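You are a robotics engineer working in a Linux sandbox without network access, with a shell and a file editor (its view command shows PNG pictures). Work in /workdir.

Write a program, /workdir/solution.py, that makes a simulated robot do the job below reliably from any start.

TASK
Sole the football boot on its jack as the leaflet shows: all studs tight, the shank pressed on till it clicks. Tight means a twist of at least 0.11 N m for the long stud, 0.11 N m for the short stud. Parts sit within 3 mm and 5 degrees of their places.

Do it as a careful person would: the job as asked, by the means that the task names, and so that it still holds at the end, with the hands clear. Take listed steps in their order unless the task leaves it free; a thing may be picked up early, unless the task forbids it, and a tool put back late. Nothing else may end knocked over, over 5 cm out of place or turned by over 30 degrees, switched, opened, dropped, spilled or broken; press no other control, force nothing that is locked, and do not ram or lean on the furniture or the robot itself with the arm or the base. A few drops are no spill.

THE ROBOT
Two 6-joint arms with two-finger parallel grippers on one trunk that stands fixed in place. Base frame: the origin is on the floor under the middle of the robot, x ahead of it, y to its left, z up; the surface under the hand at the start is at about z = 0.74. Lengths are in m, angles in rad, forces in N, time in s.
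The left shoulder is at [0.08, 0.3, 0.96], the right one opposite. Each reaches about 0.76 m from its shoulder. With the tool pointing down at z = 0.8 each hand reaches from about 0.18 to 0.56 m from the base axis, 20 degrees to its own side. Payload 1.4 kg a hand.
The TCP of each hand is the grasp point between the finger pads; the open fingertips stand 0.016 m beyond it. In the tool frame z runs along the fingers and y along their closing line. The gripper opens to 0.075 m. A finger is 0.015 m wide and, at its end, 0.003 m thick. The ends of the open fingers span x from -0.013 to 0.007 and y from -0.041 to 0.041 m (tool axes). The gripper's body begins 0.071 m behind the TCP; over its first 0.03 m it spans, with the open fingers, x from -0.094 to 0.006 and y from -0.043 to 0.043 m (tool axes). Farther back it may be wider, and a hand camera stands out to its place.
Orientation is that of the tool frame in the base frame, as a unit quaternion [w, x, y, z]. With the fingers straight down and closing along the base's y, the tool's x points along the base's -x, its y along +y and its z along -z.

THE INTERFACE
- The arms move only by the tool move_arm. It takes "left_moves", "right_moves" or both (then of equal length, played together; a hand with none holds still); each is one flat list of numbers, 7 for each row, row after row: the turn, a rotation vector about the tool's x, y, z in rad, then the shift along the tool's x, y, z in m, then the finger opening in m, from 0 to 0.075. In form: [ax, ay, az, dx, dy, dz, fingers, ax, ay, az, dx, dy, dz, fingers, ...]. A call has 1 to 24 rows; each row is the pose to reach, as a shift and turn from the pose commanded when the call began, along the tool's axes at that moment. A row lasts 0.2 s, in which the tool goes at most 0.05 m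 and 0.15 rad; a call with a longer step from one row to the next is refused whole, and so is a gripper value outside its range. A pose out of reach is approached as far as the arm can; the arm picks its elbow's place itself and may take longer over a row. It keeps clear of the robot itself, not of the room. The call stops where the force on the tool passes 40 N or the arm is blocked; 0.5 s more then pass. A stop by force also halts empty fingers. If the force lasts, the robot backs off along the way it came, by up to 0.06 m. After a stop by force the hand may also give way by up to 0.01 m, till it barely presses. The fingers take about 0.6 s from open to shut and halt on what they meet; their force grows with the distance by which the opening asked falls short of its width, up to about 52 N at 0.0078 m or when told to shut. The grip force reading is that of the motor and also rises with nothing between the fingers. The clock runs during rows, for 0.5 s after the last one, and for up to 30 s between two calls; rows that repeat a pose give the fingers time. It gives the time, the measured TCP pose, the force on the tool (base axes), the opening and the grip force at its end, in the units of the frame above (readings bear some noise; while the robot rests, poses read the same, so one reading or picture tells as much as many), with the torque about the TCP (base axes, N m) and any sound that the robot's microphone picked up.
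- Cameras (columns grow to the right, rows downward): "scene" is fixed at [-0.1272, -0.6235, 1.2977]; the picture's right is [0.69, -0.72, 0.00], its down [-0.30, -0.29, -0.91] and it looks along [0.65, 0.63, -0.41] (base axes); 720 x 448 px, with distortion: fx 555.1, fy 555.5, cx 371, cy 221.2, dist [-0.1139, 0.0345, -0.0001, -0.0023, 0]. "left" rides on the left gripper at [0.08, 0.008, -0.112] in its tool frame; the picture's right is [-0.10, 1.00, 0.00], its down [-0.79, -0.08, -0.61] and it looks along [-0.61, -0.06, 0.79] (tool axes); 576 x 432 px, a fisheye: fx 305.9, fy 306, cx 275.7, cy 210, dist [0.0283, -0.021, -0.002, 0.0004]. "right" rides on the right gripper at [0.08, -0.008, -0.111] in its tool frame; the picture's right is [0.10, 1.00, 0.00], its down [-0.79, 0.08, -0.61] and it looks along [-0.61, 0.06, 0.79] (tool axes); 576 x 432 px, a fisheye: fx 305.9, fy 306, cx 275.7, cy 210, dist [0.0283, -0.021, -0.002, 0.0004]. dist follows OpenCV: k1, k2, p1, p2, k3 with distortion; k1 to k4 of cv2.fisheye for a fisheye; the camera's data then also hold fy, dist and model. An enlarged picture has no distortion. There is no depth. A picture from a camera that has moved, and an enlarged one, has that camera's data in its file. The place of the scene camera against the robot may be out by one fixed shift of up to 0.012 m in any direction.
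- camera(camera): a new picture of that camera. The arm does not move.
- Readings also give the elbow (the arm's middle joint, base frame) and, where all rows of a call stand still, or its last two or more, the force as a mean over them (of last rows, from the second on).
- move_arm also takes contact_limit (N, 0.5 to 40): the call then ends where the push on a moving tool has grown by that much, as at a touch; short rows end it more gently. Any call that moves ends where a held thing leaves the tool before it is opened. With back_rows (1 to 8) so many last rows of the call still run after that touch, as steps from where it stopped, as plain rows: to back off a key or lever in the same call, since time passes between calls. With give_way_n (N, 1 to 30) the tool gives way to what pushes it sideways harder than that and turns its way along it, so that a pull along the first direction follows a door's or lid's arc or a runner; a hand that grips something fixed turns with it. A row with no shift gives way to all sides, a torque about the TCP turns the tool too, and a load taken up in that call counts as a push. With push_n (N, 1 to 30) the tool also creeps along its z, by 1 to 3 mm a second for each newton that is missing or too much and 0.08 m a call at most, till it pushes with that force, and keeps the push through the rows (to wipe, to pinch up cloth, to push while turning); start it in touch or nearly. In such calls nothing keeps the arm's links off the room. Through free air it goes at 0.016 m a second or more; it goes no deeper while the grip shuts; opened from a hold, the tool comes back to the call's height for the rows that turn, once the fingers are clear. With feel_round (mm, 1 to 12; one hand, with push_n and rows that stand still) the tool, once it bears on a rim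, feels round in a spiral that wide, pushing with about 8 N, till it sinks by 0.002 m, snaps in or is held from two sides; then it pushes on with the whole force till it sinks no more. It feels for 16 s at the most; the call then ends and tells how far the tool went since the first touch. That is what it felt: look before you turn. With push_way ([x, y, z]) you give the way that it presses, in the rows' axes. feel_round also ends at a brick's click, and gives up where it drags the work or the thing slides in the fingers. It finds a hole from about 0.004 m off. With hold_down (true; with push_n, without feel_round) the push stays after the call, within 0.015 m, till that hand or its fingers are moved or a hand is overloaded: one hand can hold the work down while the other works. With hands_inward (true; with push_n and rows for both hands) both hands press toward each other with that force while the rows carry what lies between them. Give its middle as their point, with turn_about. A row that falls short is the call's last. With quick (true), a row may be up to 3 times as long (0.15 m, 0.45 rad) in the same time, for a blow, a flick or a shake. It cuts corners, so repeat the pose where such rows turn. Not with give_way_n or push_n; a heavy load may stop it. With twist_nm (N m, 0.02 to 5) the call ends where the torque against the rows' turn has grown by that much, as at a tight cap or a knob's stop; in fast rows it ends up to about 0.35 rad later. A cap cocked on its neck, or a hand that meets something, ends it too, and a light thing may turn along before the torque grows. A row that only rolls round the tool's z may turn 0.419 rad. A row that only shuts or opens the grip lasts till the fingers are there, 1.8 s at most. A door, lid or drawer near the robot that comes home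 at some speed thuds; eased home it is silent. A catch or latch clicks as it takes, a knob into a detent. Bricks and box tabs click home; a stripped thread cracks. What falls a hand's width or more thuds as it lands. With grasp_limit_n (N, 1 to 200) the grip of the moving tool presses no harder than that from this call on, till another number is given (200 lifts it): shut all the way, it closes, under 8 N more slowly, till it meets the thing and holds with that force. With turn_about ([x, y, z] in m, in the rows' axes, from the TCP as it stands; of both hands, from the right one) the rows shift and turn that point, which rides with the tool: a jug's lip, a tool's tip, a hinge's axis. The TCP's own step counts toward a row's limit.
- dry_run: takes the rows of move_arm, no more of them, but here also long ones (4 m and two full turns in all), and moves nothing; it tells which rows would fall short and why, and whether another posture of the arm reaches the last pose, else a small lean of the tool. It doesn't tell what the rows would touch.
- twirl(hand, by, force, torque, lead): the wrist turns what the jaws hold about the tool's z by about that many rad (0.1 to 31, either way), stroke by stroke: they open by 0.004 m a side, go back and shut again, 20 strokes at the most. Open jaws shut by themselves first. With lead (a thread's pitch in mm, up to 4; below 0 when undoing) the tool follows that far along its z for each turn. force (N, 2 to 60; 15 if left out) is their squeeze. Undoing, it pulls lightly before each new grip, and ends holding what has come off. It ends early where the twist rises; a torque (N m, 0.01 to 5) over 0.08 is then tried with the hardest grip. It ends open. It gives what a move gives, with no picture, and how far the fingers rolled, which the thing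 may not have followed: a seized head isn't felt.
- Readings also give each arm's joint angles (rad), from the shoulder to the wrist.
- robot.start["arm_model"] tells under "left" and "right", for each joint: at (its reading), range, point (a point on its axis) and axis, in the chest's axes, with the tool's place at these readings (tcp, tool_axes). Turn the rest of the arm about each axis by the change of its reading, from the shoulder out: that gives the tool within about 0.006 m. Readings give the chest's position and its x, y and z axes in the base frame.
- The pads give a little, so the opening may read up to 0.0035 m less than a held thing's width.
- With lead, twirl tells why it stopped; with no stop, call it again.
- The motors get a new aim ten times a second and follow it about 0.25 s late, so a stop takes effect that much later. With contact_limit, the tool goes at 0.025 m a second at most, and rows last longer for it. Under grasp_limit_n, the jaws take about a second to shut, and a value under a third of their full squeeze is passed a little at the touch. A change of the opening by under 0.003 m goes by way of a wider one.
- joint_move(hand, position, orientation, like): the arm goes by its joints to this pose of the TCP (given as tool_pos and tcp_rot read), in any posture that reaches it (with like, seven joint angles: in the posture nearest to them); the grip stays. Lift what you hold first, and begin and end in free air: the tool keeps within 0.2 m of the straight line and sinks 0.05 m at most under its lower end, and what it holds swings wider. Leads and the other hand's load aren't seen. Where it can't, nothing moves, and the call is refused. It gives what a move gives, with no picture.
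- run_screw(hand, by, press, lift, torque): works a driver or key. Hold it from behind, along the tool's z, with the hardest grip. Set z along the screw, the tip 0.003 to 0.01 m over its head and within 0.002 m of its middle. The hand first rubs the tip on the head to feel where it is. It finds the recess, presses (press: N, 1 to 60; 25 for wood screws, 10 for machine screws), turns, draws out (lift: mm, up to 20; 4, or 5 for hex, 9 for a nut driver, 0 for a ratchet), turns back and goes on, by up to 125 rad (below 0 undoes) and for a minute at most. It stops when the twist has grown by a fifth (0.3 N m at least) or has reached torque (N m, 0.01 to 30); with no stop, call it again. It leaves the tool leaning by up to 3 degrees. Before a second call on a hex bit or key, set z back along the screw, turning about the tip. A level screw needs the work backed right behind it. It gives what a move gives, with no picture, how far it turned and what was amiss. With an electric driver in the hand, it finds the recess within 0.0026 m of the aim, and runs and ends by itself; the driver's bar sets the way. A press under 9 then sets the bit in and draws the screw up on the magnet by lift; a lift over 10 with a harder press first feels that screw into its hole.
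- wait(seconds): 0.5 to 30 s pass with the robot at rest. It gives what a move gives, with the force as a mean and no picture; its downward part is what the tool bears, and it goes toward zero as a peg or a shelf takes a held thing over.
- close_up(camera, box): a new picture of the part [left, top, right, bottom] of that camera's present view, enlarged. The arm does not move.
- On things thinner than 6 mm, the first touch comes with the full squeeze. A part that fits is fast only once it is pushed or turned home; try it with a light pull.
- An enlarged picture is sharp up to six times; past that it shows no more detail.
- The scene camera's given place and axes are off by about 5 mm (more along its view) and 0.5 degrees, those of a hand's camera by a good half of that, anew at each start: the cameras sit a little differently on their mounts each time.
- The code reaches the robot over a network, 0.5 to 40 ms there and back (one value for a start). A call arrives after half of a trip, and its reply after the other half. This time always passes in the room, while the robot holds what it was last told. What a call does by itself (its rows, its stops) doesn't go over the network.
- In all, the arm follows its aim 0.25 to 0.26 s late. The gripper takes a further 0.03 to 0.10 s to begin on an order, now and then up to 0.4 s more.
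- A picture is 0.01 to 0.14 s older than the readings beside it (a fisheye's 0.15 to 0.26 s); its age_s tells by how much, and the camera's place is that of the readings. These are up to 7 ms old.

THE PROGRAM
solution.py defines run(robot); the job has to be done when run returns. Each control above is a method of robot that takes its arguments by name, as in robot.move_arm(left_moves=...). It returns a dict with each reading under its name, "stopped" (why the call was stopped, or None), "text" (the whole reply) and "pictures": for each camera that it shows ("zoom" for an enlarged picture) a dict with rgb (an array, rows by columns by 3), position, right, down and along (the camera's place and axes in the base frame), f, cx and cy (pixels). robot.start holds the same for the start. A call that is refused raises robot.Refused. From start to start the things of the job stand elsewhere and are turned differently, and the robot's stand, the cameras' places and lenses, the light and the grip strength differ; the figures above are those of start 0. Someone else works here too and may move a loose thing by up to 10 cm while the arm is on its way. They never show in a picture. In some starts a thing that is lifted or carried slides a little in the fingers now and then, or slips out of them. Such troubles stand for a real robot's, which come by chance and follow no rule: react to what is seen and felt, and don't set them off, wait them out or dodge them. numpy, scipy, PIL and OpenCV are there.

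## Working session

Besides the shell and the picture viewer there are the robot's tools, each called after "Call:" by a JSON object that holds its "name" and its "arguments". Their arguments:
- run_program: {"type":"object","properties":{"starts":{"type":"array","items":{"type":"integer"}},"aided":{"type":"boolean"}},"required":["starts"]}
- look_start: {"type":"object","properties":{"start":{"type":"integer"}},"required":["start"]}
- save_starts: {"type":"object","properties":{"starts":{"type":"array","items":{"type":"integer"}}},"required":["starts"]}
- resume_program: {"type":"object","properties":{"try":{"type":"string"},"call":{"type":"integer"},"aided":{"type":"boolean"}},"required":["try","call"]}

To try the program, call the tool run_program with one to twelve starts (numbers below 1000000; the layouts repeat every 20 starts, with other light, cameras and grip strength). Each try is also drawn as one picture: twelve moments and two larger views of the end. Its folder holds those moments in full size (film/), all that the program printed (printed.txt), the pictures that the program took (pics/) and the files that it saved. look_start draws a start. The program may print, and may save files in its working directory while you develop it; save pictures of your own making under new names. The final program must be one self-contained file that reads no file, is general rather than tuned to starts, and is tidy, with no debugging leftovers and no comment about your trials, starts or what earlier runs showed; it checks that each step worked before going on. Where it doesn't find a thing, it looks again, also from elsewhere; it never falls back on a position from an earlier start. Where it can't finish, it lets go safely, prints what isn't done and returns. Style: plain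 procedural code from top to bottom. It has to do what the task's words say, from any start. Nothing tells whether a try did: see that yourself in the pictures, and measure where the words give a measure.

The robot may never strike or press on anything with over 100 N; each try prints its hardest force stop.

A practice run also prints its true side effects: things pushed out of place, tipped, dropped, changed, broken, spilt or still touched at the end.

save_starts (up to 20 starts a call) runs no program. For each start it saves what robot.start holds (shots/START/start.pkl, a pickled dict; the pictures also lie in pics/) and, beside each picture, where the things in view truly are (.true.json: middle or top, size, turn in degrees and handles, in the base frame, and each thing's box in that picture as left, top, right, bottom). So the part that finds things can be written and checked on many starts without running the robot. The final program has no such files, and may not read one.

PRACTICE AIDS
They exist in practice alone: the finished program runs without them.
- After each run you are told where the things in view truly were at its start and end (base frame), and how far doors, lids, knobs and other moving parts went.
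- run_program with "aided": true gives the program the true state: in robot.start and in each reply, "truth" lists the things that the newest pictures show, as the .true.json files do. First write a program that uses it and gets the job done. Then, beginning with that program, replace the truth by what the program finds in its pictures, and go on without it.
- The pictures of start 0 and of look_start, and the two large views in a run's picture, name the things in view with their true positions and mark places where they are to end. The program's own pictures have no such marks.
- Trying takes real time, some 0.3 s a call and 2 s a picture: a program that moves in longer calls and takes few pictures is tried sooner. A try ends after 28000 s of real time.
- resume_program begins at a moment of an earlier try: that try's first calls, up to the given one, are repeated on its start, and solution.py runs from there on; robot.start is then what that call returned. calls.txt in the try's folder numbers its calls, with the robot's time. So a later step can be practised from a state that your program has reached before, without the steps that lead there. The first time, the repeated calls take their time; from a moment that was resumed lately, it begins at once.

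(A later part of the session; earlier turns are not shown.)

Call:
{"name": "run_program", "arguments": {"starts": [112,113,114,115,116,117,118,119,120,121,122,123]}}

```text
start 112: the program ran to its end; ended at 1157 s after 612 calls; force stops 0; side effects: none; picture: runs/042_start112/film.png
truly, at the start (base frame, m): sole plate middle [0.645, 0.351, 0.761], turned -23.0 degrees; long stud middle [0.345, -0.089, 0.76], turned -98.0 degrees; long stud middle [0.388, -0.145, 0.76], turned -98.0 degrees; short stud middle [0.352, -0.04, 0.758], turned -98.0 degrees; short stud middle [0.339, -0.139, 0.758], turned -98.0 degrees; short stud middle [0.401, -0.046, 0.758], turned -98.0 degrees; short stud middle [0.395, -0.096, 0.758], turned -98.0 degrees; shank middle [0.567, -0.17, 0.744], turned -83.0 degrees; football boot middle [0.538, 0.087, 0.833], turned -90.0 degrees; stud holder middle [0.37, -0.093, 0.747], turned -98.0 degrees; plate rest middle [0.643, 0.355, 0.747], turned -23.0 degrees; leaflet middle [0.764, -0.298, 0.873], turned -90.0 degrees
truly, at the end (base frame, m): sole plate middle [0.537, 0.087, 0.909], turned -90.0 degrees; long stud middle [0.521, 0.185, 0.915], turned -76.0 degrees; long stud middle [0.561, 0.185, 0.915], turned -75.0 degrees; short stud middle [0.556, -0.003, 0.913], turned -134.0 degrees; short stud middle [0.508, -0.003, 0.913], turned -88.0 degrees; short stud middle [0.51, 0.053, 0.913], turned -98.0 degrees; short stud middle [0.566, 0.053, 0.913], turned -92.0 degrees; shank middle [0.544, 0.117, 0.913], turned -90.0 degrees; football boot middle [0.537, 0.087, 0.833], turned -91.0 degrees; stud holder middle [0.363, -0.092, 0.747], turned -98.0 degrees; plate rest middle [0.643, 0.355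, 0.747], turned -23.0 degrees; leaflet middle [0.764, -0.298, 0.873], turned -90.0 degrees
The stud in socket 1 is tight: 0.55 N m after 6.1 turns.
The stud in socket 2 is tight: 0.57 N m after 6.1 turns.
The stud in socket 3 is tight: 0.44 N m after 6.1 turns.
The stud in socket 4 is tight: 0.60 N m after 6.1 turns.
The stud in socket 5 is tight: 0.68 N m after 6.2 turns.
The stud in socket 6 is tight: 0.54 N m after 6.1 turns.
The plate lies on the boot, all studs are tight, and the shank has clicked on.

start 113: the program ran to its end; ended at 1201 s after 582 calls; force stops 0; side effects: none; picture: runs/042_start113/film.png
truly, at the start (base frame, m): sole plate middle [0.525, 0.382, 0.761], turned 9.0 degrees; long stud middle [0.471, -0.217, 0.76], turned -111.0 degrees; long stud middle [0.5, -0.282, 0.76], turned -111.0 degrees; short stud middle [0.488, -0.17, 0.758], turned -111.0 degrees; short stud middle [0.453, -0.264, 0.758], turned -111.0 degrees; short stud middle [0.535, -0.188, 0.758], turned -111.0 degrees; short stud middle [0.517, -0.235, 0.758], turned -111.0 degrees; shank middle [0.634, -0.217, 0.744], turned -96.0 degrees; stud holder middle [0.494, -0.226, 0.747], turned -111.0 degrees; plate rest middle [0.521, 0.384, 0.747], turned 9.0 degrees; football boot middle [0.538, 0.087, 0.833], turned -90.0 degrees; leaflet middle [0.778, -0.226, 0.873], turned -89.0 degrees
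truly, at the end (base frame, m): sole plate middle [0.537, 0.086, 0.909], turned -91.0 degrees; long stud middle [0.561, 0.184, 0.915], turned -99.0 degrees; long stud middle [0.521, 0.185, 0.915], turned -85.0 degrees; short stud middle [0.566, 0.052, 0.913], turned -124.0 degrees; short stud middle [0.508, -0.003, 0.913], turned -85.0 degrees; short stud middle [0.556, -0.004, 0.913], turned -116.0 degrees; short stud middle [0.51, 0.053, 0.913], turned -106.0 degrees; shank middle [0.546, 0.116, 0.913], turned -91.0 degrees; plate rest middle [0.521, 0.384, 0.747], turned 9.0 degrees; stud holder middle [0.483, -0.226, 0.747], turned -111.0 degrees; football boot middle [0.537, 0.086, 0.833], turned -91.0 degrees
The stud in socket 1 is tight: 0.69 N m after 6.1 turns.
The stud in socket 2 is tight: 0.64 N m after 6.1 turns.
The stud in socket 3 is tight: 0.73 N m after 6.2 turns.
The stud in socket 4 is tight: 0.47 N m after 6.1 turns.
The stud in socket 5 is tight: 0.42 N m after 6.1 turns.
The stud in socket 6 is tight: 0.60 N m after 6.1 turns.
The plate lies on the boot, all studs are tight, and the shank has clicked on.

start 114: the program ran to its end; ended at 1180 s after 546 calls; force stops 0; side effects: none; picture: runs/042_start114/film.png
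truly, at the start (base frame, m): sole plate middle [0.468, 0.334, 0.761], turned -12.0 degrees; long stud middle [0.372, -0.098, 0.76], turned -93.0 degrees; long stud middle [0.42, -0.15, 0.76], turned -93.0 degrees; short stud middle [0.375, -0.048, 0.758], turned -93.0 degrees; short stud middle [0.37, -0.148, 0.758], turned -93.0 degrees; short stud middle [0.425, -0.05, 0.758], turned -93.0 degrees; short stud middle [0.422, -0.1, 0.758], turned -93.0 degrees; shank middle [0.493, -0.143, 0.744], turned -83.0 degrees; plate rest middle [0.465, 0.337, 0.747], turned -12.0 degrees; stud holder middle [0.397, -0.099, 0.747], turned -93.0 degrees; football boot middle [0.538, 0.087, 0.833], turned -90.0 degrees; leaflet middle [0.791, -0.133, 0.873], turned -85.0 degrees
truly, at the end (base frame, m): sole plate middle [0.537, 0.086, 0.909], turned -91.0 degrees; long stud middle [0.521, 0.185, 0.915], turned -82.0 degrees; long stud middle [0.561, 0.185, 0.915], turned -80.0 degrees; short stud middle [0.508, -0.003, 0.913], turned -102.0 degrees; short stud middle [0.566, 0.052, 0.913], turned -75.0 degrees; short stud middle [0.51, 0.053, 0.913], turned -97.0 degrees; short stud middle [0.556, -0.003, 0.913], turned -88.0 degrees; shank middle [0.545, 0.116, 0.913], turned -90.0 degrees; plate rest middle [0.465, 0.337, 0.747], turned -12.0 degrees; football boot middle [0.537, 0.087, 0.833], turned -91.0 degrees; stud holder middle [0.391, -0.096, 0.747], turned -94.0 degrees
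The stud in socket 1 is tight: 0.55 N m after 6.1 turns.
The stud in socket 2 is tight: 0.56 N m after 6.1 turns.
The stud in socket 3 is tight: 0.46 N m after 5.9 turns.
The stud in socket 4 is tight: 0.63 N m after 6.1 turns.
The stud in socket 5 is tight: 0.58 N m after 6.1 turns.
The stud in socket 6 is tight: 0.38 N m after 6.1 turns.
The plate lies on the boot, all studs are tight, and the shank has clicked on.

start 115: the program ran to its end; ended at 1167 s after 571 calls; force stops 0; side effects: none; picture: runs/042_start115/film.png
truly, at the start (base frame, m): sole plate middle [0.444, 0.403, 0.761], turned -16.0 degrees; long stud middle [0.396, -0.204, 0.76], turned -99.0 degrees; long stud middle [0.438, -0.262, 0.76], turned -99.0 degrees; short stud middle [0.404, -0.155, 0.758], turned -99.0 degrees; short stud middle [0.388, -0.254, 0.758], turned -99.0 degrees; short stud middle [0.454, -0.163, 0.758], turned -99.0 degrees; short stud middle [0.446, -0.212, 0.758], turned -99.0 degrees; shank middle [0.581, -0.221, 0.744], turned -85.0 degrees; stud holder middle [0.421, -0.208, 0.747], turned -99.0 degrees; plate rest middle [0.442, 0.407, 0.747], turned -16.0 degrees; football boot middle [0.538, 0.087, 0.833], turned -90.0 degrees
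truly, at the end (base frame, m): sole plate middle [0.536, 0.086, 0.909], turned -91.0 degrees; long stud middle [0.561, 0.184, 0.915], turned -71.0 degrees; long stud middle [0.521, 0.185, 0.915], turned -104.0 degrees; short stud middle [0.566, 0.052, 0.913], turned -94.0 degrees; short stud middle [0.508, -0.003, 0.913], turned -64.0 degrees; short stud middle [0.51, 0.053, 0.913], turned -68.0 degrees; short stud middle [0.556, -0.004, 0.913], turned -74.0 degrees; shank middle [0.544, 0.116, 0.913], turned -91.0 degrees; plate rest middle [0.442, 0.407, 0.747], turned -16.0 degrees; stud holder middle [0.414, -0.204, 0.747], turned -101.0 degrees; football boot middle [0.537, 0.086, 0.833], turned -91.0 degrees
The stud in socket 1 is tight: 0.37 N m after 6.1 turns.
The stud in socket 2 is tight: 0.38 N m after 6.1 turns.
The stud in socket 3 is tight: 0.48 N m after 6.0 turns.
The stud in socket 4 is tight: 0.52 N m after 6.1 turns.
The stud in socket 5 is tight: 0.50 N m after 6.1 turns.
The stud in socket 6 is tight: 0.54 N m after 6.1 turns.
The plate lies on the boot, all studs are tight, and the shank has clicked on.

start 116: the program ran to its end; ended at 1134 s after 549 calls; force stops 0; side effects: none; picture: runs/042_start116/film.png
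truly, at the start (base frame, m): sole plate middle [0.527, 0.366, 0.761], turned -20.0 degrees; long stud middle [0.447, -0.168, 0.76], turned -94.0 degrees; long stud middle [0.493, -0.221, 0.76], turned -94.0 degrees; short stud middle [0.45, -0.118, 0.758], turned -94.0 degrees; short stud middle [0.443, -0.218, 0.758], turned -94.0 degrees; short stud middle [0.5, -0.122, 0.758], turned -94.0 degrees; short stud middle [0.496, -0.172, 0.758], turned -94.0 degrees; shank middle [0.624, -0.147, 0.744], turned -63.0 degrees; stud holder middle [0.472, -0.17, 0.747], turned -94.0 degrees; plate rest middle [0.524, 0.37, 0.747], turned -20.0 degrees; football boot middle [0.538, 0.087, 0.833], turned -90.0 degrees; leaflet middle [0.802, -0.174, 0.873], turned -80.0 degrees
truly, at the end (base frame, m): sole plate middle [0.536, 0.086, 0.909], turned -91.0 degrees; long stud middle [0.56, 0.185, 0.915], turned -80.0 degrees; long stud middle [0.521, 0.185, 0.915], turned -82.0 degrees; short stud middle [0.566, 0.052, 0.913], turned -98.0 degrees; short stud middle [0.556, -0.003, 0.913], turned -75.0 degrees; short stud middle [0.508, -0.003, 0.913], turned -145.0 degrees; short stud middle [0.51, 0.053, 0.913], turned -99.0 degrees; shank middle [0.545, 0.116, 0.913], turned -91.0 degrees; plate rest middle [0.524, 0.37, 0.747], turned -20.0 degrees; stud holder middle [0.461, -0.168, 0.747], turned -95.0 degrees; football boot middle [0.537, 0.086, 0.833], turned -91.0 degrees
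The stud in socket 1 is tight: 0.60 N m after 6.1 turns.
The stud in socket 2 is tight: 0.55 N m after 6.1 turns.
The stud in socket 3 is tight: 0.53 N m after 6.1 turns.
The stud in socket 4 is tight: 0.45 N m after 6.1 turns.
The stud in socket 5 is tight: 0.65 N m after 6.1 turns.
The stud in socket 6 is tight: 0.63 N m after 6.1 turns.
The plate lies on the boot, all studs are tight, and the shank has clicked on.

start 117: the program ran to its end; ended at 1093 s after 551 calls; force stops 0; side effects: none; picture: runs/042_start117/film.png
truly, at the start (base frame, m): sole plate middle [0.444, 0.378, 0.761], turned 9.0 degrees; long stud middle [0.369, -0.096, 0.76], turned -96.0 degrees; long stud middle [0.414, -0.151, 0.76], turned -96.0 degrees; short stud middle [0.374, -0.046, 0.758], turned -96.0 degrees; short stud middle [0.364, -0.146, 0.758], turned -96.0 degrees; short stud middle [0.424, -0.052, 0.758], turned -96.0 degrees; short stud middle [0.419, -0.101, 0.758], turned -96.0 degrees; shank middle [0.497, -0.176, 0.744], turned -69.0 degrees; plate rest middle [0.441, 0.381, 0.747], turned 9.0 degrees; stud holder middle [0.394, -0.099, 0.747], turned -96.0 degrees; football boot middle [0.538, 0.087, 0.833], turned -90.0 degrees; leaflet middle [0.798, -0.185, 0.873], turned -106.0 degrees
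truly, at the end (base frame, m): sole plate middle [0.538, 0.086, 0.909], turned -91.0 degrees; long stud middle [0.521, 0.185, 0.915], turned -82.0 degrees; long stud middle [0.561, 0.184, 0.915], turned -79.0 degrees; short stud middle [0.51, 0.053, 0.913], turned -84.0 degrees; short stud middle [0.508, -0.003, 0.913], turned -89.0 degrees; short stud middle [0.556, -0.004, 0.913], turned -107.0 degrees; short stud middle [0.566, 0.052, 0.913], turned -94.0 degrees; shank middle [0.546, 0.116, 0.913], turned -90.0 degrees; plate rest middle [0.441, 0.381, 0.747], turned 9.0 degrees; football boot middle [0.537, 0.086, 0.833], turned -91.0 degrees; stud holder middle [0.386, -0.098, 0.747], turned -96.0 degrees
The stud in socket 1 is tight: 0.56 N m after 6.1 turns.
The stud in socket 2 is tight: 0.62 N m after 6.1 turns.
The stud in socket 3 is tight: 0.57 N m after 6.0 turns.
The stud in socket 4 is tight: 0.38 N m after 6.1 turns.
The stud in socket 5 is tight: 0.49 N m after 6.4 turns.
The stud in socket 6 is tight: 0.58 N m after 6.1 turns.
The plate lies on the boot, all studs are tight, and the shank has clicked on.

start 118: the program ran to its end; ended at 1177 s after 563 calls; force stops 0; side effects: none; picture: runs/042_start118/film.png
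truly, at the start (base frame, m): sole plate middle [0.501, 0.406, 0.761], turned 25.0 degrees; long stud middle [0.453, -0.229, 0.76], turned -68.0 degrees; long stud middle [0.518, -0.257, 0.76], turned -68.0 degrees; short stud middle [0.435, -0.183, 0.758], turned -68.0 degrees; short stud middle [0.472, -0.276, 0.758], turned -68.0 degrees; short stud middle [0.481, -0.164, 0.758], turned -68.0 degrees; short stud middle [0.5, -0.211, 0.758], turned -68.0 degrees; shank middle [0.66, -0.106, 0.744], turned -102.0 degrees; stud holder middle [0.477, -0.22, 0.747], turned -68.0 degrees; plate rest middle [0.497, 0.407, 0.747], turned 25.0 degrees; football boot middle [0.538, 0.087, 0.833], turned -90.0 degrees
truly, at the end (base frame, m): sole plate middle [0.536, 0.087, 0.909], turned -91.0 degrees; long stud middle [0.561, 0.184, 0.915], turned -51.0 degrees; long stud middle [0.521, 0.185, 0.915], turned -42.0 degrees; short stud middle [0.566, 0.052, 0.913], turned -65.0 degrees; short stud middle [0.508, -0.003, 0.913], turned -37.0 degrees; short stud middle [0.556, -0.004, 0.913], turned -81.0 degrees; short stud middle [0.51, 0.053, 0.913], turned -64.0 degrees; shank middle [0.544, 0.117, 0.913], turned -91.0 degrees; plate rest middle [0.497, 0.407, 0.747], turned 25.0 degrees; stud holder middle [0.468, -0.217, 0.747], turned -70.0 degrees; football boot middle [0.537, 0.086, 0.833], turned -91.0 degrees
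The stud in socket 1 is tight: 0.49 N m after 6.1 turns.
The stud in socket 2 is tight: 0.38 N m after 6.1 turns.
The stud in socket 3 is tight: 0.55 N m after 6.2 turns.
The stud in socket 4 is tight: 0.58 N m after 6.1 turns.
The stud in socket 5 is tight: 0.38 N m after 6.2 turns.
The stud in socket 6 is tight: 0.37 N m after 6.1 turns.
The plate lies on the boot, all studs are tight, and the shank has clicked on.

start 119: the program ran to its end; ended at 1112 s after 542 calls; force stops 0; side effects: none; picture: runs/042_start119/film.png
truly, at the start (base frame, m): sole plate middle [0.446, 0.407, 0.761], turned -10.0 degrees; long stud middle [0.345, -0.049, 0.76], turned -90.0 degrees; long stud middle [0.395, -0.1, 0.76], turned -90.0 degrees; short stud middle [0.345, 0.001, 0.758], turned -90.0 degrees; short stud middle [0.345, -0.099, 0.758], turned -90.0 degrees; short stud middle [0.395, 0.0, 0.758], turned -90.0 degrees; short stud middle [0.395, -0.05, 0.758], turned -90.0 degrees; shank middle [0.536, -0.175, 0.744], turned -82.0 degrees; plate rest middle [0.444, 0.41, 0.747], turned -10.0 degrees; football boot middle [0.538, 0.087, 0.833], turned -90.0 degrees; stud holder middle [0.37, -0.049, 0.747], turned -90.0 degrees; leaflet middle [0.788, -0.281, 0.873], turned -95.0 degrees
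truly, at the end (base frame, m): sole plate middle [0.537, 0.087, 0.909], turned -90.0 degrees; long stud middle [0.521, 0.185, 0.915], turned -69.0 degrees; long stud middle [0.561, 0.184, 0.915], turned -68.0 degrees; short stud middle [0.556, -0.004, 0.913], turned -89.0 degrees; short stud middle [0.508, -0.003, 0.913], turned -85.0 degrees; short stud middle [0.51, 0.053, 0.913], turned -80.0 degrees; short stud middle [0.566, 0.052, 0.913], turned -77.0 degrees; shank middle [0.545, 0.117, 0.913], turned -90.0 degrees; plate rest middle [0.444, 0.41, 0.747], turned -10.0 degrees; football boot middle [0.537, 0.086, 0.833], turned -91.0 degrees; stud holder middle [0.365, -0.047, 0.747], turned -90.0 degrees; leaflet middle [0.788, -0.281, 0.873], turned -95.0 degrees
The stud in socket 1 is tight: 0.44 N m after 6.1 turns.
The stud in socket 2 is tight: 0.44 N m after 6.1 turns.
The stud in socket 3 is tight: 0.44 N m after 5.9 turns.
The stud in socket 4 is tight: 0.35 N m after 6.1 turns.
The stud in socket 5 is tight: 0.37 N m after 6.1 turns.
The stud in socket 6 is tight: 0.44 N m after 6.1 turns.
The plate lies on the boot, all studs are tight, and the shank has clicked on.

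start 120: the program ran to its end; ended at 1188 s after 585 calls; force stops 0; side effects: none; picture: runs/042_start120/film.png
truly, at the start (base frame, m): sole plate middle [0.556, 0.372, 0.761], turned 24.0 degrees; long stud middle [0.414, -0.147, 0.76], turned -93.0 degrees; long stud middle [0.461, -0.2, 0.76], turned -93.0 degrees; short stud middle [0.417, -0.097, 0.758], turned -93.0 degrees; short stud middle [0.411, -0.197, 0.758], turned -93.0 degrees; short stud middle [0.467, -0.1, 0.758], turned -93.0 degrees; short stud middle [0.464, -0.15, 0.758], turned -93.0 degrees; shank middle [0.595, -0.109, 0.744], turned -58.0 degrees; stud holder middle [0.439, -0.149, 0.747], turned -93.0 degrees; plate rest middle [0.552, 0.373, 0.747], turned 24.0 degrees; football boot middle [0.538, 0.087, 0.833], turned -90.0 degrees; leaflet middle [0.788, -0.168, 0.873], turned -91.0 degrees
truly, at the end (base frame, m): sole plate middle [0.536, 0.087, 0.909], turned -90.0 degrees; long stud middle [0.561, 0.185, 0.915], turned -69.0 degrees; long stud middle [0.521, 0.185, 0.915], turned -73.0 degrees; short stud middle [0.566, 0.053, 0.913], turned -97.0 degrees; short stud middle [0.508, -0.003, 0.913], turned -68.0 degrees; short stud middle [0.556, -0.003, 0.913], turned -124.0 degrees; short stud middle [0.51, 0.053, 0.913], turned -60.0 degrees; shank middle [0.544, 0.117, 0.913], turned -90.0 degrees; plate rest middle [0.552, 0.373, 0.747], turned 24.0 degrees; stud holder middle [0.433, -0.146, 0.747], turned -94.0 degrees; football boot middle [0.537, 0.087, 0.833], turned -91.0 degrees
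The stud in socket 1 is tight: 0.47 N m after 6.1 turns.
The stud in socket 2 is tight: 0.45 N m after 6.1 turns.
The stud in socket 3 is tight: 0.59 N m after 6.2 turns.
The stud in socket 4 is tight: 0.38 N m after 6.0 turns.
The stud in socket 5 is tight: 0.55 N m after 6.1 turns.
The stud in socket 6 is tight: 0.57 N m after 5.9 turns.
The plate lies on the boot, all studs are tight, and the shank has clicked on.

start 121: the program ran to its end; ended at 1151 s after 567 calls; force stops 0; side effects: none; picture: runs/042_start121/film.png
truly, at the start (base frame, m): sole plate middle [0.463, 0.355, 0.761], turned 0.0 degrees; long stud middle [0.485, -0.196, 0.76], turned -88.0 degrees; long stud middle [0.537, -0.244, 0.76], turned -88.0 degrees; short stud middle [0.483, -0.146, 0.758], turned -88.0 degrees; short stud middle [0.487, -0.246, 0.758], turned -88.0 degrees; short stud middle [0.533, -0.144, 0.758], turned -88.0 degrees; short stud middle [0.535, -0.194, 0.758], turned -88.0 degrees; shank middle [0.63, -0.087, 0.744], turned -96.0 degrees; plate rest middle [0.46, 0.358, 0.747], turned 0.0 degrees; stud holder middle [0.51, -0.195, 0.747], turned -88.0 degrees; football boot middle [0.538, 0.087, 0.833], turned -90.0 degrees; leaflet middle [0.803, -0.137, 0.873], turned -82.0 degrees
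truly, at the end (base frame, m): sole plate middle [0.536, 0.087, 0.909], turned -91.0 degrees; long stud middle [0.561, 0.184, 0.915], turned -81.0 degrees; long stud middle [0.521, 0.185, 0.915], turned -64.0 degrees; short stud middle [0.566, 0.052, 0.913], turned -107.0 degrees; short stud middle [0.556, -0.004, 0.913], turned -68.0 degrees; short stud middle [0.508, -0.003, 0.913], turned -135.0 degrees; short stud middle [0.51, 0.053, 0.913], turned -76.0 degrees; shank middle [0.545, 0.117, 0.913], turned -92.0 degrees; plate rest middle [0.46, 0.358, 0.747], turned 0.0 degrees; stud holder middle [0.499, -0.19, 0.747], turned -89.0 degrees; football boot middle [0.537, 0.086, 0.833], turned -91.0 degrees
The stud in socket 1 is tight: 0.68 N m after 6.1 turns.
The stud in socket 2 is tight: 0.40 N m after 6.1 turns.
The stud in socket 3 is tight: 0.52 N m after 6.1 turns.
The stud in socket 4 is tight: 0.46 N m after 6.0 turns.
The stud in socket 5 is tight: 0.74 N m after 6.2 turns.
The stud in socket 6 is tight: 0.50 N m after 6.1 turns.
The plate lies on the boot, all studs are tight, and the shank has clicked on.

start 122: the program ran to its end; ended at 1127 s after 559 calls; force stops 0; side effects: none; picture: runs/042_start122/film.png
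truly, at the start (base frame, m): sole plate middle [0.423, 0.385, 0.761], turned -29.0 degrees; long stud middle [0.432, -0.207, 0.76], turned -91.0 degrees; long stud middle [0.481, -0.257, 0.76], turned -91.0 degrees; short stud middle [0.433, -0.157, 0.758], turned -91.0 degrees; short stud middle [0.431, -0.257, 0.758], turned -91.0 degrees; short stud middle [0.483, -0.157, 0.758], turned -91.0 degrees; short stud middle [0.482, -0.207, 0.758], turned -91.0 degrees; shank middle [0.608, -0.208, 0.744], turned -82.0 degrees; plate rest middle [0.421, 0.389, 0.747], turned -29.0 degrees; stud holder middle [0.457, -0.207, 0.747], turned -91.0 degrees; football boot middle [0.538, 0.087, 0.833], turned -90.0 degrees; leaflet middle [0.777, -0.173, 0.873], turned -79.0 degrees
truly, at the end (base frame, m): sole plate middle [0.537, 0.086, 0.909], turned -91.0 degrees; long stud middle [0.561, 0.184, 0.915], turned -73.0 degrees; long stud middle [0.521, 0.185, 0.915], turned -102.0 degrees; short stud middle [0.566, 0.052, 0.913], turned -75.0 degrees; short stud middle [0.508, -0.003, 0.913], turned -123.0 degrees; short stud middle [0.51, 0.053, 0.913], turned -105.0 degrees; short stud middle [0.556, -0.004, 0.913], turned -61.0 degrees; shank middle [0.546, 0.116, 0.913], turned -90.0 degrees; plate rest middle [0.421, 0.389, 0.747], turned -29.0 degrees; stud holder middle [0.449, -0.203, 0.747], turned -91.0 degrees; football boot middle [0.537, 0.086, 0.833], turned -91.0 degrees
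The stud in socket 1 is tight: 0.56 N m after 6.1 turns.
The stud in socket 2 is tight: 0.46 N m after 6.1 turns.
The stud in socket 3 is tight: 0.49 N m after 5.9 turns.
The stud in socket 4 is tight: 0.45 N m after 6.0 turns.
The stud in socket 5 is tight: 0.38 N m after 6.3 turns.
The stud in socket 6 is tight: 0.49 N m after 6.1 turns.
The plate lies on the boot, all studs are tight, and the shank has clicked on.

start 123: the program ran to its end; ended at 1154 s after 577 calls; force stops 0; side effects: none; picture: runs/042_start123/film.png
truly, at the start (base frame, m): sole plate middle [0.421, 0.362, 0.761], turned -30.0 degrees; long stud middle [0.397, -0.163, 0.76], turned -87.0 degrees; long stud middle [0.45, -0.21, 0.76], turned -87.0 degrees; short stud middle [0.395, -0.113, 0.758], turned -87.0 degrees; short stud middle [0.4, -0.213, 0.758], turned -87.0 degrees; short stud middle [0.445, -0.11, 0.758], turned -87.0 degrees; short stud middle [0.447, -0.16, 0.758], turned -87.0 degrees; shank middle [0.525, -0.128, 0.744], turned -51.0 degrees; plate rest middle [0.42, 0.366, 0.747], turned -30.0 degrees; stud holder middle [0.422, -0.161, 0.747], turned -87.0 degrees; football boot middle [0.538, 0.087, 0.833], turned -90.0 degrees; leaflet middle [0.808, -0.155, 0.873], turned -92.0 degrees
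truly, at the end (base frame, m): sole plate middle [0.536, 0.086, 0.909], turned -91.0 degrees; long stud middle [0.561, 0.184, 0.915], turned -76.0 degrees; long stud middle [0.521, 0.185, 0.915], turned -78.0 degrees; short stud middle [0.566, 0.052, 0.913], turned -75.0 degrees; short stud middle [0.508, -0.003, 0.913], turned -54.0 degrees; short stud middle [0.51, 0.053, 0.913], turned -104.0 degrees; short stud middle [0.556, -0.004, 0.913], turned -74.0 degrees; shank middle [0.544, 0.117, 0.913], turned -91.0 degrees; plate rest middle [0.42, 0.366, 0.747], turned -30.0 degrees; stud holder middle [0.414, -0.156, 0.747], turned -89.0 degrees; football boot middle [0.537, 0.086, 0.833], turned -91.0 degrees
The stud in socket 1 is tight: 0.66 N m after 6.1 turns.
The stud in socket 2 is tight: 0.46 N m after 6.1 turns.
The stud in socket 3 is tight: 0.39 N m after 6.1 turns.
The stud in socket 4 is tight: 0.69 N m after 6.1 turns.
The stud in socket 5 is tight: 0.71 N m after 6.0 turns.
The stud in socket 6 is tight: 0.35 N m after 6.1 turns.
The plate lies on the boot, all studs are tight, and the shank has clicked on.
```

```bash
cd /workdir; cmp solution.py old/final_a.py && cmp solution.py runs/042_start112/solution.py && echo same; grep -n "DEV\|pickle\|open(\|truth" solution.py; grep -L "shank has clicked on" runs/042*/printed.txt; grep -h "Looking\|Not done" runs/042*/printed.txt; ls runs/042_start118 runs/042_start118/film; ls runs/042_start118/pics | tail -4
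```

```text
same
runs/042_start118:
calls.txt
film
film.png
pics
printed.txt
solution.py

runs/042_start118/film:
00_0s.png
01_36s.png
02_84s.png
03_120s.png
04_177s.png
05_277s.png
06_392s.png
07_605s.png
08_712s.png
09_837s.png
10_1033s.png
11_1177s.png
620_left.json
620_left.png
621_zoom.json
621_zoom.png
```

View /workdir/runs/042_start118/film.png

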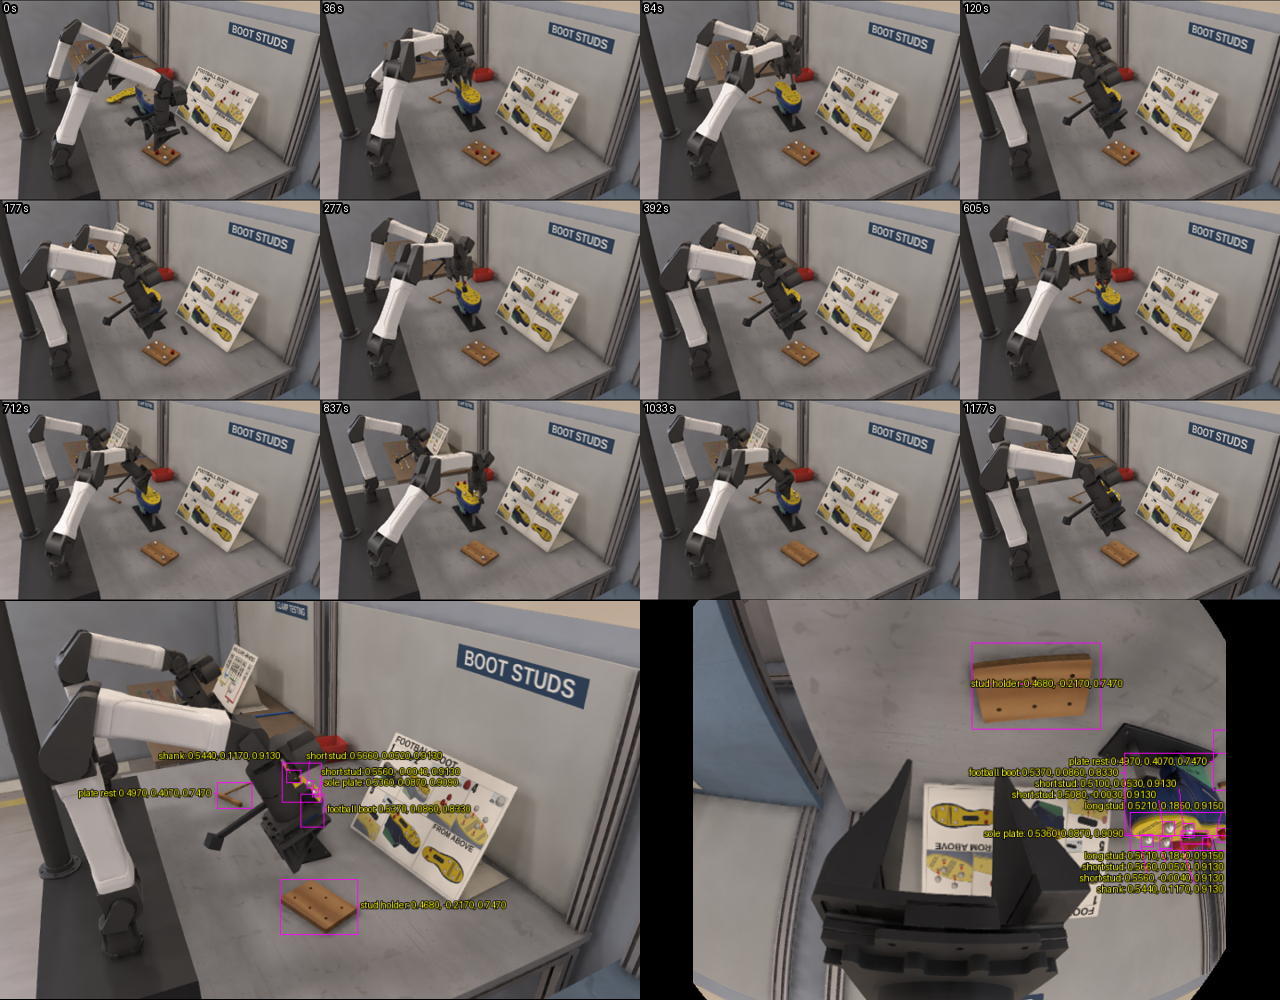

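```bash
cd /workdir; cmp solution.py old/final_a.py && echo same; wc solution.py; grep -n "DEV\|pickle\|open(\|truth" solution.py | head; ls runs | tail -15
```

```text
same
 1705  9476 71498 solution.py
041_start107
041_start108
041_start111
042_start112
042_start113
042_start114
042_start115
042_start116
042_start117
042_start118
042_start119
042_start120
042_start121
042_start122
042_start123
```

Call:
{"name": "run_program", "arguments": {"starts": [124,125,126,127,128,129,130,131]}}

```text
start 124: the program ran to its end; ended at 1196 s after 584 calls; force stops 0; side effects: none; picture: runs/043_start124/film.png
truly, at the start (base frame, m): sole plate middle [0.598, 0.353, 0.761], turned -11.0 degrees; long stud middle [0.387, -0.209, 0.76], turned -56.0 degrees; long stud middle [0.456, -0.223, 0.76], turned -56.0 degrees; short stud middle [0.358, -0.168, 0.758], turned -56.0 degrees; short stud middle [0.415, -0.251, 0.758], turned -56.0 degrees; short stud middle [0.4, -0.14, 0.758], turned -56.0 degrees; short stud middle [0.428, -0.181, 0.758], turned -56.0 degrees; shank middle [0.604, -0.187, 0.744], turned -96.0 degrees; stud holder middle [0.407, -0.195, 0.747], turned -56.0 degrees; football boot middle [0.538, 0.087, 0.833], turned -90.0 degrees; plate rest middle [0.595, 0.356, 0.747], turned -11.0 degrees; leaflet middle [0.797, -0.197, 0.873], turned -76.0 degrees
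truly, at the end (base frame, m): sole plate middle [0.537, 0.086, 0.909], turned -91.0 degrees; long stud middle [0.561, 0.184, 0.915], turned -13.0 degrees; long stud middle [0.521, 0.185, 0.915], turned -1.0 degrees; short stud middle [0.508, -0.003, 0.913], turned -37.0 degrees; short stud middle [0.556, -0.004, 0.913], turned -73.0 degrees; short stud middle [0.566, 0.052, 0.913], turned -40.0 degrees; short stud middle [0.51, 0.053, 0.913], turned -24.0 degrees; shank middle [0.546, 0.116, 0.913], turned -91.0 degrees; stud holder middle [0.401, -0.193, 0.747], turned -57.0 degrees; football boot middle [0.537, 0.086, 0.833], turned -91.0 degrees; plate rest middle [0.595, 0.356, 0.747], turned -11.0 degrees
The stud in socket 1 is tight: 0.35 N m after 6.1 turns.
The stud in socket 2 is tight: 0.34 N m after 6.1 turns.
The stud in socket 3 is tight: 0.49 N m after 6.2 turns.
The stud in socket 4 is tight: 0.33 N m after 6.1 turns.
The stud in socket 5 is tight: 0.40 N m after 6.1 turns.
The stud in socket 6 is tight: 0.47 N m after 6.1 turns.
The plate lies on the boot, all studs are tight, and the shank has clicked on.

start 125: the program ran to its end; ended at 1133 s after 581 calls; force stops 0; side effects: none; picture: runs/043_start125/film.png
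truly, at the start (base frame, m): sole plate middle [0.529, 0.346, 0.761], turned 13.0 degrees; long stud middle [0.453, -0.208, 0.76], turned -86.0 degrees; long stud middle [0.506, -0.254, 0.76], turned -86.0 degrees; short stud middle [0.449, -0.158, 0.758], turned -86.0 degrees; short stud middle [0.456, -0.258, 0.758], turned -86.0 degrees; short stud middle [0.499, -0.155, 0.758], turned -86.0 degrees; short stud middle [0.503, -0.205, 0.758], turned -86.0 degrees; shank middle [0.589, -0.135, 0.744], turned -62.0 degrees; stud holder middle [0.478, -0.206, 0.747], turned -86.0 degrees; plate rest middle [0.525, 0.348, 0.747], turned 13.0 degrees; football boot middle [0.538, 0.087, 0.833], turned -90.0 degrees; leaflet middle [0.757, -0.232, 0.873], turned -92.0 degrees
truly, at the end (base frame, m): sole plate middle [0.536, 0.086, 0.909], turned -90.0 degrees; long stud middle [0.561, 0.184, 0.915], turned -68.0 degrees; long stud middle [0.521, 0.185, 0.915], turned -51.0 degrees; short stud middle [0.566, 0.052, 0.913], turned -84.0 degrees; short stud middle [0.508, -0.003, 0.913], turned -57.0 degrees; short stud middle [0.556, -0.004, 0.913], turned -122.0 degrees; short stud middle [0.51, 0.053, 0.913], turned -75.0 degrees; shank middle [0.544, 0.117, 0.913], turned -90.0 degrees; plate rest middle [0.525, 0.348, 0.747], turned 13.0 degrees; stud holder middle [0.469, -0.202, 0.747], turned -87.0 degrees; football boot middle [0.537, 0.086, 0.833], turned -91.0 degrees; leaflet middle [0.757, -0.232, 0.873], turned -92.0 degrees
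The stud in socket 1 is tight: 0.50 N m after 6.1 turns.
The stud in socket 2 is tight: 0.44 N m after 6.1 turns.
The stud in socket 3 is tight: 0.44 N m after 6.0 turns.
The stud in socket 4 is tight: 0.50 N m after 6.0 turns.
The stud in socket 5 is tight: 0.38 N m after 6.1 turns.
The stud in socket 6 is tight: 0.49 N m after 6.1 turns.
The plate lies on the boot, all studs are tight, and the shank has clicked on.

start 126: the program ran to its end; ended at 1141 s after 570 calls; force stops 0; side effects: none; picture: runs/043_start126/film.png
truly, at the start (base frame, m): sole plate middle [0.586, 0.422, 0.761], turned -8.0 degrees; long stud middle [0.451, -0.153, 0.76], turned -118.0 degrees; long stud middle [0.472, -0.221, 0.76], turned -118.0 degrees; short stud middle [0.474, -0.109, 0.758], turned -118.0 degrees; short stud middle [0.428, -0.197, 0.758], turned -118.0 degrees; short stud middle [0.519, -0.132, 0.758], turned -118.0 degrees; short stud middle [0.496, -0.176, 0.758], turned -118.0 degrees; shank middle [0.601, -0.221, 0.744], turned -83.0 degrees; stud holder middle [0.473, -0.165, 0.747], turned -118.0 degrees; football boot middle [0.538, 0.087, 0.833], turned -90.0 degrees; plate rest middle [0.583, 0.426, 0.747], turned -8.0 degrees; leaflet middle [0.812, -0.175, 0.873], turned -86.0 degrees
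truly, at the end (base frame, m): sole plate middle [0.537, 0.087, 0.909], turned -91.0 degrees; long stud middle [0.561, 0.184, 0.915], turned -111.0 degrees; long stud middle [0.521, 0.185, 0.915], turned -107.0 degrees; short stud middle [0.556, -0.004, 0.913], turned -145.0 degrees; short stud middle [0.566, 0.052, 0.913], turned -106.0 degrees; short stud middle [0.508, -0.003, 0.913], turned -151.0 degrees; short stud middle [0.51, 0.053, 0.913], turned -118.0 degrees; shank middle [0.546, 0.117, 0.913], turned -90.0 degrees; stud holder middle [0.465, -0.159, 0.747], turned -119.0 degrees; football boot middle [0.537, 0.086, 0.833], turned -91.0 degrees; plate rest middle [0.583, 0.426, 0.747], turned -8.0 degrees
The stud in socket 1 is tight: 0.68 N m after 6.1 turns.
The stud in socket 2 is tight: 0.54 N m after 6.1 turns.
The stud in socket 3 is tight: 0.37 N m after 6.2 turns.
The stud in socket 4 is tight: 0.51 N m after 6.0 turns.
The stud in socket 5 is tight: 0.41 N m after 6.0 turns.
The stud in socket 6 is tight: 0.37 N m after 6.1 turns.
The plate lies on the boot, all studs are tight, and the shank has clicked on.

start 127: the program ran to its end; ended at 1296 s after 604 calls; force stops 0; side effects: none; picture: runs/043_start127/film.png
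truly, at the start (base frame, m): sole plate middle [0.554, 0.419, 0.761], turned 7.0 degrees; long stud middle [0.445, -0.18, 0.76], turned -118.0 degrees; long stud middle [0.466, -0.248, 0.76], turned -118.0 degrees; short stud middle [0.468, -0.136, 0.758], turned -118.0 degrees; short stud middle [0.422, -0.224, 0.758], turned -118.0 degrees; short stud middle [0.513, -0.159, 0.758], turned -118.0 degrees; short stud middle [0.489, -0.204, 0.758], turned -118.0 degrees; shank middle [0.599, -0.195, 0.744], turned -96.0 degrees; stud holder middle [0.467, -0.192, 0.747], turned -118.0 degrees; plate rest middle [0.551, 0.421, 0.747], turned 7.0 degrees; football boot middle [0.538, 0.087, 0.833], turned -90.0 degrees; leaflet middle [0.792, -0.142, 0.873], turned -96.0 degrees
truly, at the end (base frame, m): sole plate middle [0.537, 0.086, 0.909], turned -90.0 degrees; long stud middle [0.56, 0.184, 0.915], turned -110.0 degrees; long stud middle [0.521, 0.185, 0.915], turned -74.0 degrees; short stud middle [0.566, 0.052, 0.913], turned -144.0 degrees; short stud middle [0.508, -0.003, 0.913], turned -96.0 degrees; short stud middle [0.556, -0.004, 0.913], turned -117.0 degrees; short stud middle [0.511, 0.053, 0.913], turned -121.0 degrees; shank middle [0.546, 0.116, 0.913], turned -90.0 degrees; stud holder middle [0.457, -0.192, 0.747], turned -118.0 degrees; plate rest middle [0.551, 0.421, 0.747], turned 7.0 degrees; football boot middle [0.537, 0.086, 0.833], turned -91.0 degrees
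The stud in socket 1 is tight: 0.65 N m after 6.1 turns.
The stud in socket 2 is tight: 0.62 N m after 6.1 turns.
The stud in socket 3 is tight: 0.38 N m after 6.1 turns.
The stud in socket 4 is tight: 0.44 N m after 6.1 turns.
The stud in socket 5 is tight: 0.57 N m after 6.1 turns.
The stud in socket 6 is tight: 0.38 N m after 6.1 turns.
The plate lies on the boot, all studs are tight, and the shank has clicked on.

start 128: the program ran to its end; ended at 1136 s after 569 calls; force stops 0; side effects: none; picture: runs/043_start128/film.png
truly, at the start (base frame, m): sole plate middle [0.659, 0.344, 0.761], turned -14.0 degrees; long stud middle [0.449, -0.215, 0.76], turned -113.0 degrees; long stud middle [0.475, -0.28, 0.76], turned -113.0 degrees; short stud middle [0.468, -0.169, 0.758], turned -113.0 degrees; short stud middle [0.429, -0.261, 0.758], turned -113.0 degrees; short stud middle [0.514, -0.188, 0.758], turned -113.0 degrees; short stud middle [0.495, -0.234, 0.758], turned -113.0 degrees; shank middle [0.605, -0.177, 0.744], turned -88.0 degrees; stud holder middle [0.472, -0.225, 0.747], turned -113.0 degrees; football boot middle [0.538, 0.087, 0.833], turned -90.0 degrees; plate rest middle [0.656, 0.347, 0.747], turned -14.0 degrees; leaflet middle [0.763, -0.297, 0.873], turned -96.0 degrees
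truly, at the end (base frame, m): sole plate middle [0.536, 0.087, 0.909], turned -90.0 degrees; long stud middle [0.561, 0.184, 0.915], turned -82.0 degrees; long stud middle [0.521, 0.185, 0.915], turned -47.0 degrees; short stud middle [0.566, 0.052, 0.913], turned -110.0 degrees; short stud middle [0.508, -0.003, 0.913], turned -77.0 degrees; short stud middle [0.556, -0.004, 0.913], turned -129.0 degrees; short stud middle [0.51, 0.053, 0.913], turned -101.0 degrees; shank middle [0.544, 0.117, 0.913], turned -90.0 degrees; stud holder middle [0.462, -0.223, 0.747], turned -113.0 degrees; football boot middle [0.537, 0.086, 0.833], turned -91.0 degrees; plate rest middle [0.656, 0.347, 0.747], turned -14.0 degrees; leaflet middle [0.763, -0.297, 0.873], turned -96.0 degrees
The stud in socket 1 is tight: 0.43 N m after 6.1 turns.
The stud in socket 2 is tight: 0.53 N m after 6.1 turns.
The stud in socket 3 is tight: 0.39 N m after 6.1 turns.
The stud in socket 4 is tight: 0.56 N m after 6.0 turns.
The stud in socket 5 is tight: 0.53 N m after 6.1 turns.
The stud in socket 6 is tight: 0.42 N m after 6.1 turns.
The plate lies on the boot, all studs are tight, and the shank has clicked on.

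start 129: the program ran to its end; ended at 1246 s after 584 calls; force stops 0; side effects: none; picture: runs/043_start129/film.png
truly, at the start (base frame, m): sole plate middle [0.616, 0.42, 0.761], turned -9.0 degrees; long stud middle [0.446, -0.205, 0.76], turned -83.0 degrees; long stud middle [0.502, -0.248, 0.76], turned -83.0 degrees; short stud middle [0.44, -0.155, 0.758], turned -83.0 degrees; short stud middle [0.452, -0.254, 0.758], turned -83.0 degrees; short stud middle [0.49, -0.149, 0.758], turned -83.0 degrees; short stud middle [0.496, -0.199, 0.758], turned -83.0 degrees; shank middle [0.573, -0.165, 0.744], turned -91.0 degrees; stud holder middle [0.471, -0.202, 0.747], turned -83.0 degrees; football boot middle [0.538, 0.087, 0.833], turned -90.0 degrees; plate rest middle [0.614, 0.423, 0.747], turned -9.0 degrees; leaflet middle [0.742, -0.144, 0.873], turned -90.0 degrees
truly, at the end (base frame, m): sole plate middle [0.537, 0.086, 0.909], turned -90.0 degrees; long stud middle [0.561, 0.185, 0.915], turned -68.0 degrees; long stud middle [0.521, 0.185, 0.915], turned -51.0 degrees; short stud middle [0.566, 0.052, 0.913], turned -85.0 degrees; short stud middle [0.508, -0.003, 0.913], turned -54.0 degrees; short stud middle [0.556, -0.003, 0.913], turned -112.0 degrees; short stud middle [0.51, 0.053, 0.913], turned -78.0 degrees; shank middle [0.545, 0.116, 0.913], turned -90.0 degrees; stud holder middle [0.463, -0.199, 0.747], turned -84.0 degrees; football boot middle [0.537, 0.087, 0.833], turned -91.0 degrees; plate rest middle [0.614, 0.423, 0.747], turned -9.0 degrees; leaflet middle [0.742, -0.144, 0.873], turned -90.0 degrees
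The stud in socket 1 is tight: 0.56 N m after 6.1 turns.
The stud in socket 2 is tight: 0.46 N m after 6.1 turns.
The stud in socket 3 is tight: 0.45 N m after 6.2 turns.
The stud in socket 4 is tight: 0.45 N m after 6.1 turns.
The stud in socket 5 is tight: 0.58 N m after 6.1 turns.
The stud in socket 6 is tight: 0.59 N m after 6.1 turns.
The plate lies on the boot, all studs are tight, and the shank has clicked on.

start 130: the program ran to its end; ended at 1207 s after 603 calls; force stops 0; side effects: none; picture: runs/043_start130/film.png
truly, at the start (base frame, m): sole plate middle [0.592, 0.406, 0.761], turned -31.0 degrees; long stud middle [0.484, -0.163, 0.76], turned -104.0 degrees; long stud middle [0.521, -0.223, 0.76], turned -104.0 degrees; short stud middle [0.495, -0.114, 0.758], turned -104.0 degrees; short stud middle [0.472, -0.212, 0.758], turned -104.0 degrees; short stud middle [0.544, -0.126, 0.758], turned -104.0 degrees; short stud middle [0.532, -0.175, 0.758], turned -104.0 degrees; shank middle [0.606, -0.135, 0.744], turned -91.0 degrees; stud holder middle [0.508, -0.169, 0.747], turned -104.0 degrees; football boot middle [0.538, 0.087, 0.833], turned -90.0 degrees; plate rest middle [0.59, 0.41, 0.747], turned -31.0 degrees; leaflet middle [0.758, -0.114, 0.873], turned -87.0 degrees
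truly, at the end (base frame, m): sole plate middle [0.536, 0.086, 0.909], turned -91.0 degrees; long stud middle [0.561, 0.184, 0.915], turned -84.0 degrees; long stud middle [0.521, 0.185, 0.915], turned -80.0 degrees; short stud middle [0.566, 0.052, 0.913], turned -124.0 degrees; short stud middle [0.556, -0.004, 0.913], turned -62.0 degrees; short stud middle [0.508, -0.003, 0.913], turned -146.0 degrees; short stud middle [0.51, 0.053, 0.913], turned -102.0 degrees; shank middle [0.544, 0.116, 0.913], turned -90.0 degrees; stud holder middle [0.496, -0.171, 0.747], turned -103.0 degrees; football boot middle [0.537, 0.086, 0.833], turned -91.0 degrees; plate rest middle [0.59, 0.41, 0.747], turned -31.0 degrees
The stud in socket 1 is tight: 0.45 N m after 6.1 turns.
The stud in socket 2 is tight: 0.51 N m after 6.1 turns.
The stud in socket 3 is tight: 0.36 N m after 6.2 turns.
The stud in socket 4 is tight: 0.58 N m after 6.2 turns.
The stud in socket 5 is tight: 0.40 N m after 6.1 turns.
The stud in socket 6 is tight: 0.48 N m after 6.1 turns.
The plate lies on the boot, all studs are tight, and the shank has clicked on.

start 131: the program ran to its end; ended at 1137 s after 569 calls; force stops 0; side effects: none; picture: runs/043_start131/film.png
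truly, at the start (base frame, m): sole plate middle [0.453, 0.35, 0.761], turned 15.0 degrees; long stud middle [0.409, -0.172, 0.76], turned -77.0 degrees; long stud middle [0.469, -0.21, 0.76], turned -77.0 degrees; short stud middle [0.398, -0.123, 0.758], turned -77.0 degrees; short stud middle [0.421, -0.221, 0.758], turned -77.0 degrees; short stud middle [0.447, -0.112, 0.758], turned -77.0 degrees; short stud middle [0.458, -0.161, 0.758], turned -77.0 degrees; shank middle [0.583, -0.165, 0.744], turned -59.0 degrees; plate rest middle [0.45, 0.352, 0.747], turned 15.0 degrees; stud holder middle [0.434, -0.167, 0.747], turned -77.0 degrees; football boot middle [0.538, 0.087, 0.833], turned -90.0 degrees; leaflet middle [0.776, -0.165, 0.873], turned -98.0 degrees
truly, at the end (base frame, m): sole plate middle [0.537, 0.087, 0.909], turned -90.0 degrees; long stud middle [0.561, 0.184, 0.915], turned -54.0 degrees; long stud middle [0.521, 0.185, 0.915], turned -48.0 degrees; short stud middle [0.566, 0.052, 0.913], turned -73.0 degrees; short stud middle [0.508, -0.003, 0.913], turned -57.0 degrees; short stud middle [0.51, 0.053, 0.913], turned -78.0 degrees; short stud middle [0.556, -0.004, 0.913], turned -49.0 degrees; shank middle [0.545, 0.117, 0.913], turned 90.0 degrees; plate rest middle [0.45, 0.352, 0.747], turned 15.0 degrees; stud holder middle [0.426, -0.164, 0.747], turned -77.0 degrees; football boot middle [0.537, 0.086, 0.833], turned -91.0 degrees
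The stud in socket 1 is tight: 0.45 N m after 6.1 turns.
The stud in socket 2 is tight: 0.40 N m after 6.1 turns.
The stud in socket 3 is tight: 0.69 N m after 6.0 turns.
The stud in socket 4 is tight: 0.46 N m after 6.0 turns.
The stud in socket 5 is tight: 0.45 N m after 6.1 turns.
The stud in socket 6 is tight: 0.62 N m after 6.1 turns.
The plate lies on the boot, all studs are tight, and the shank has clicked on.
```

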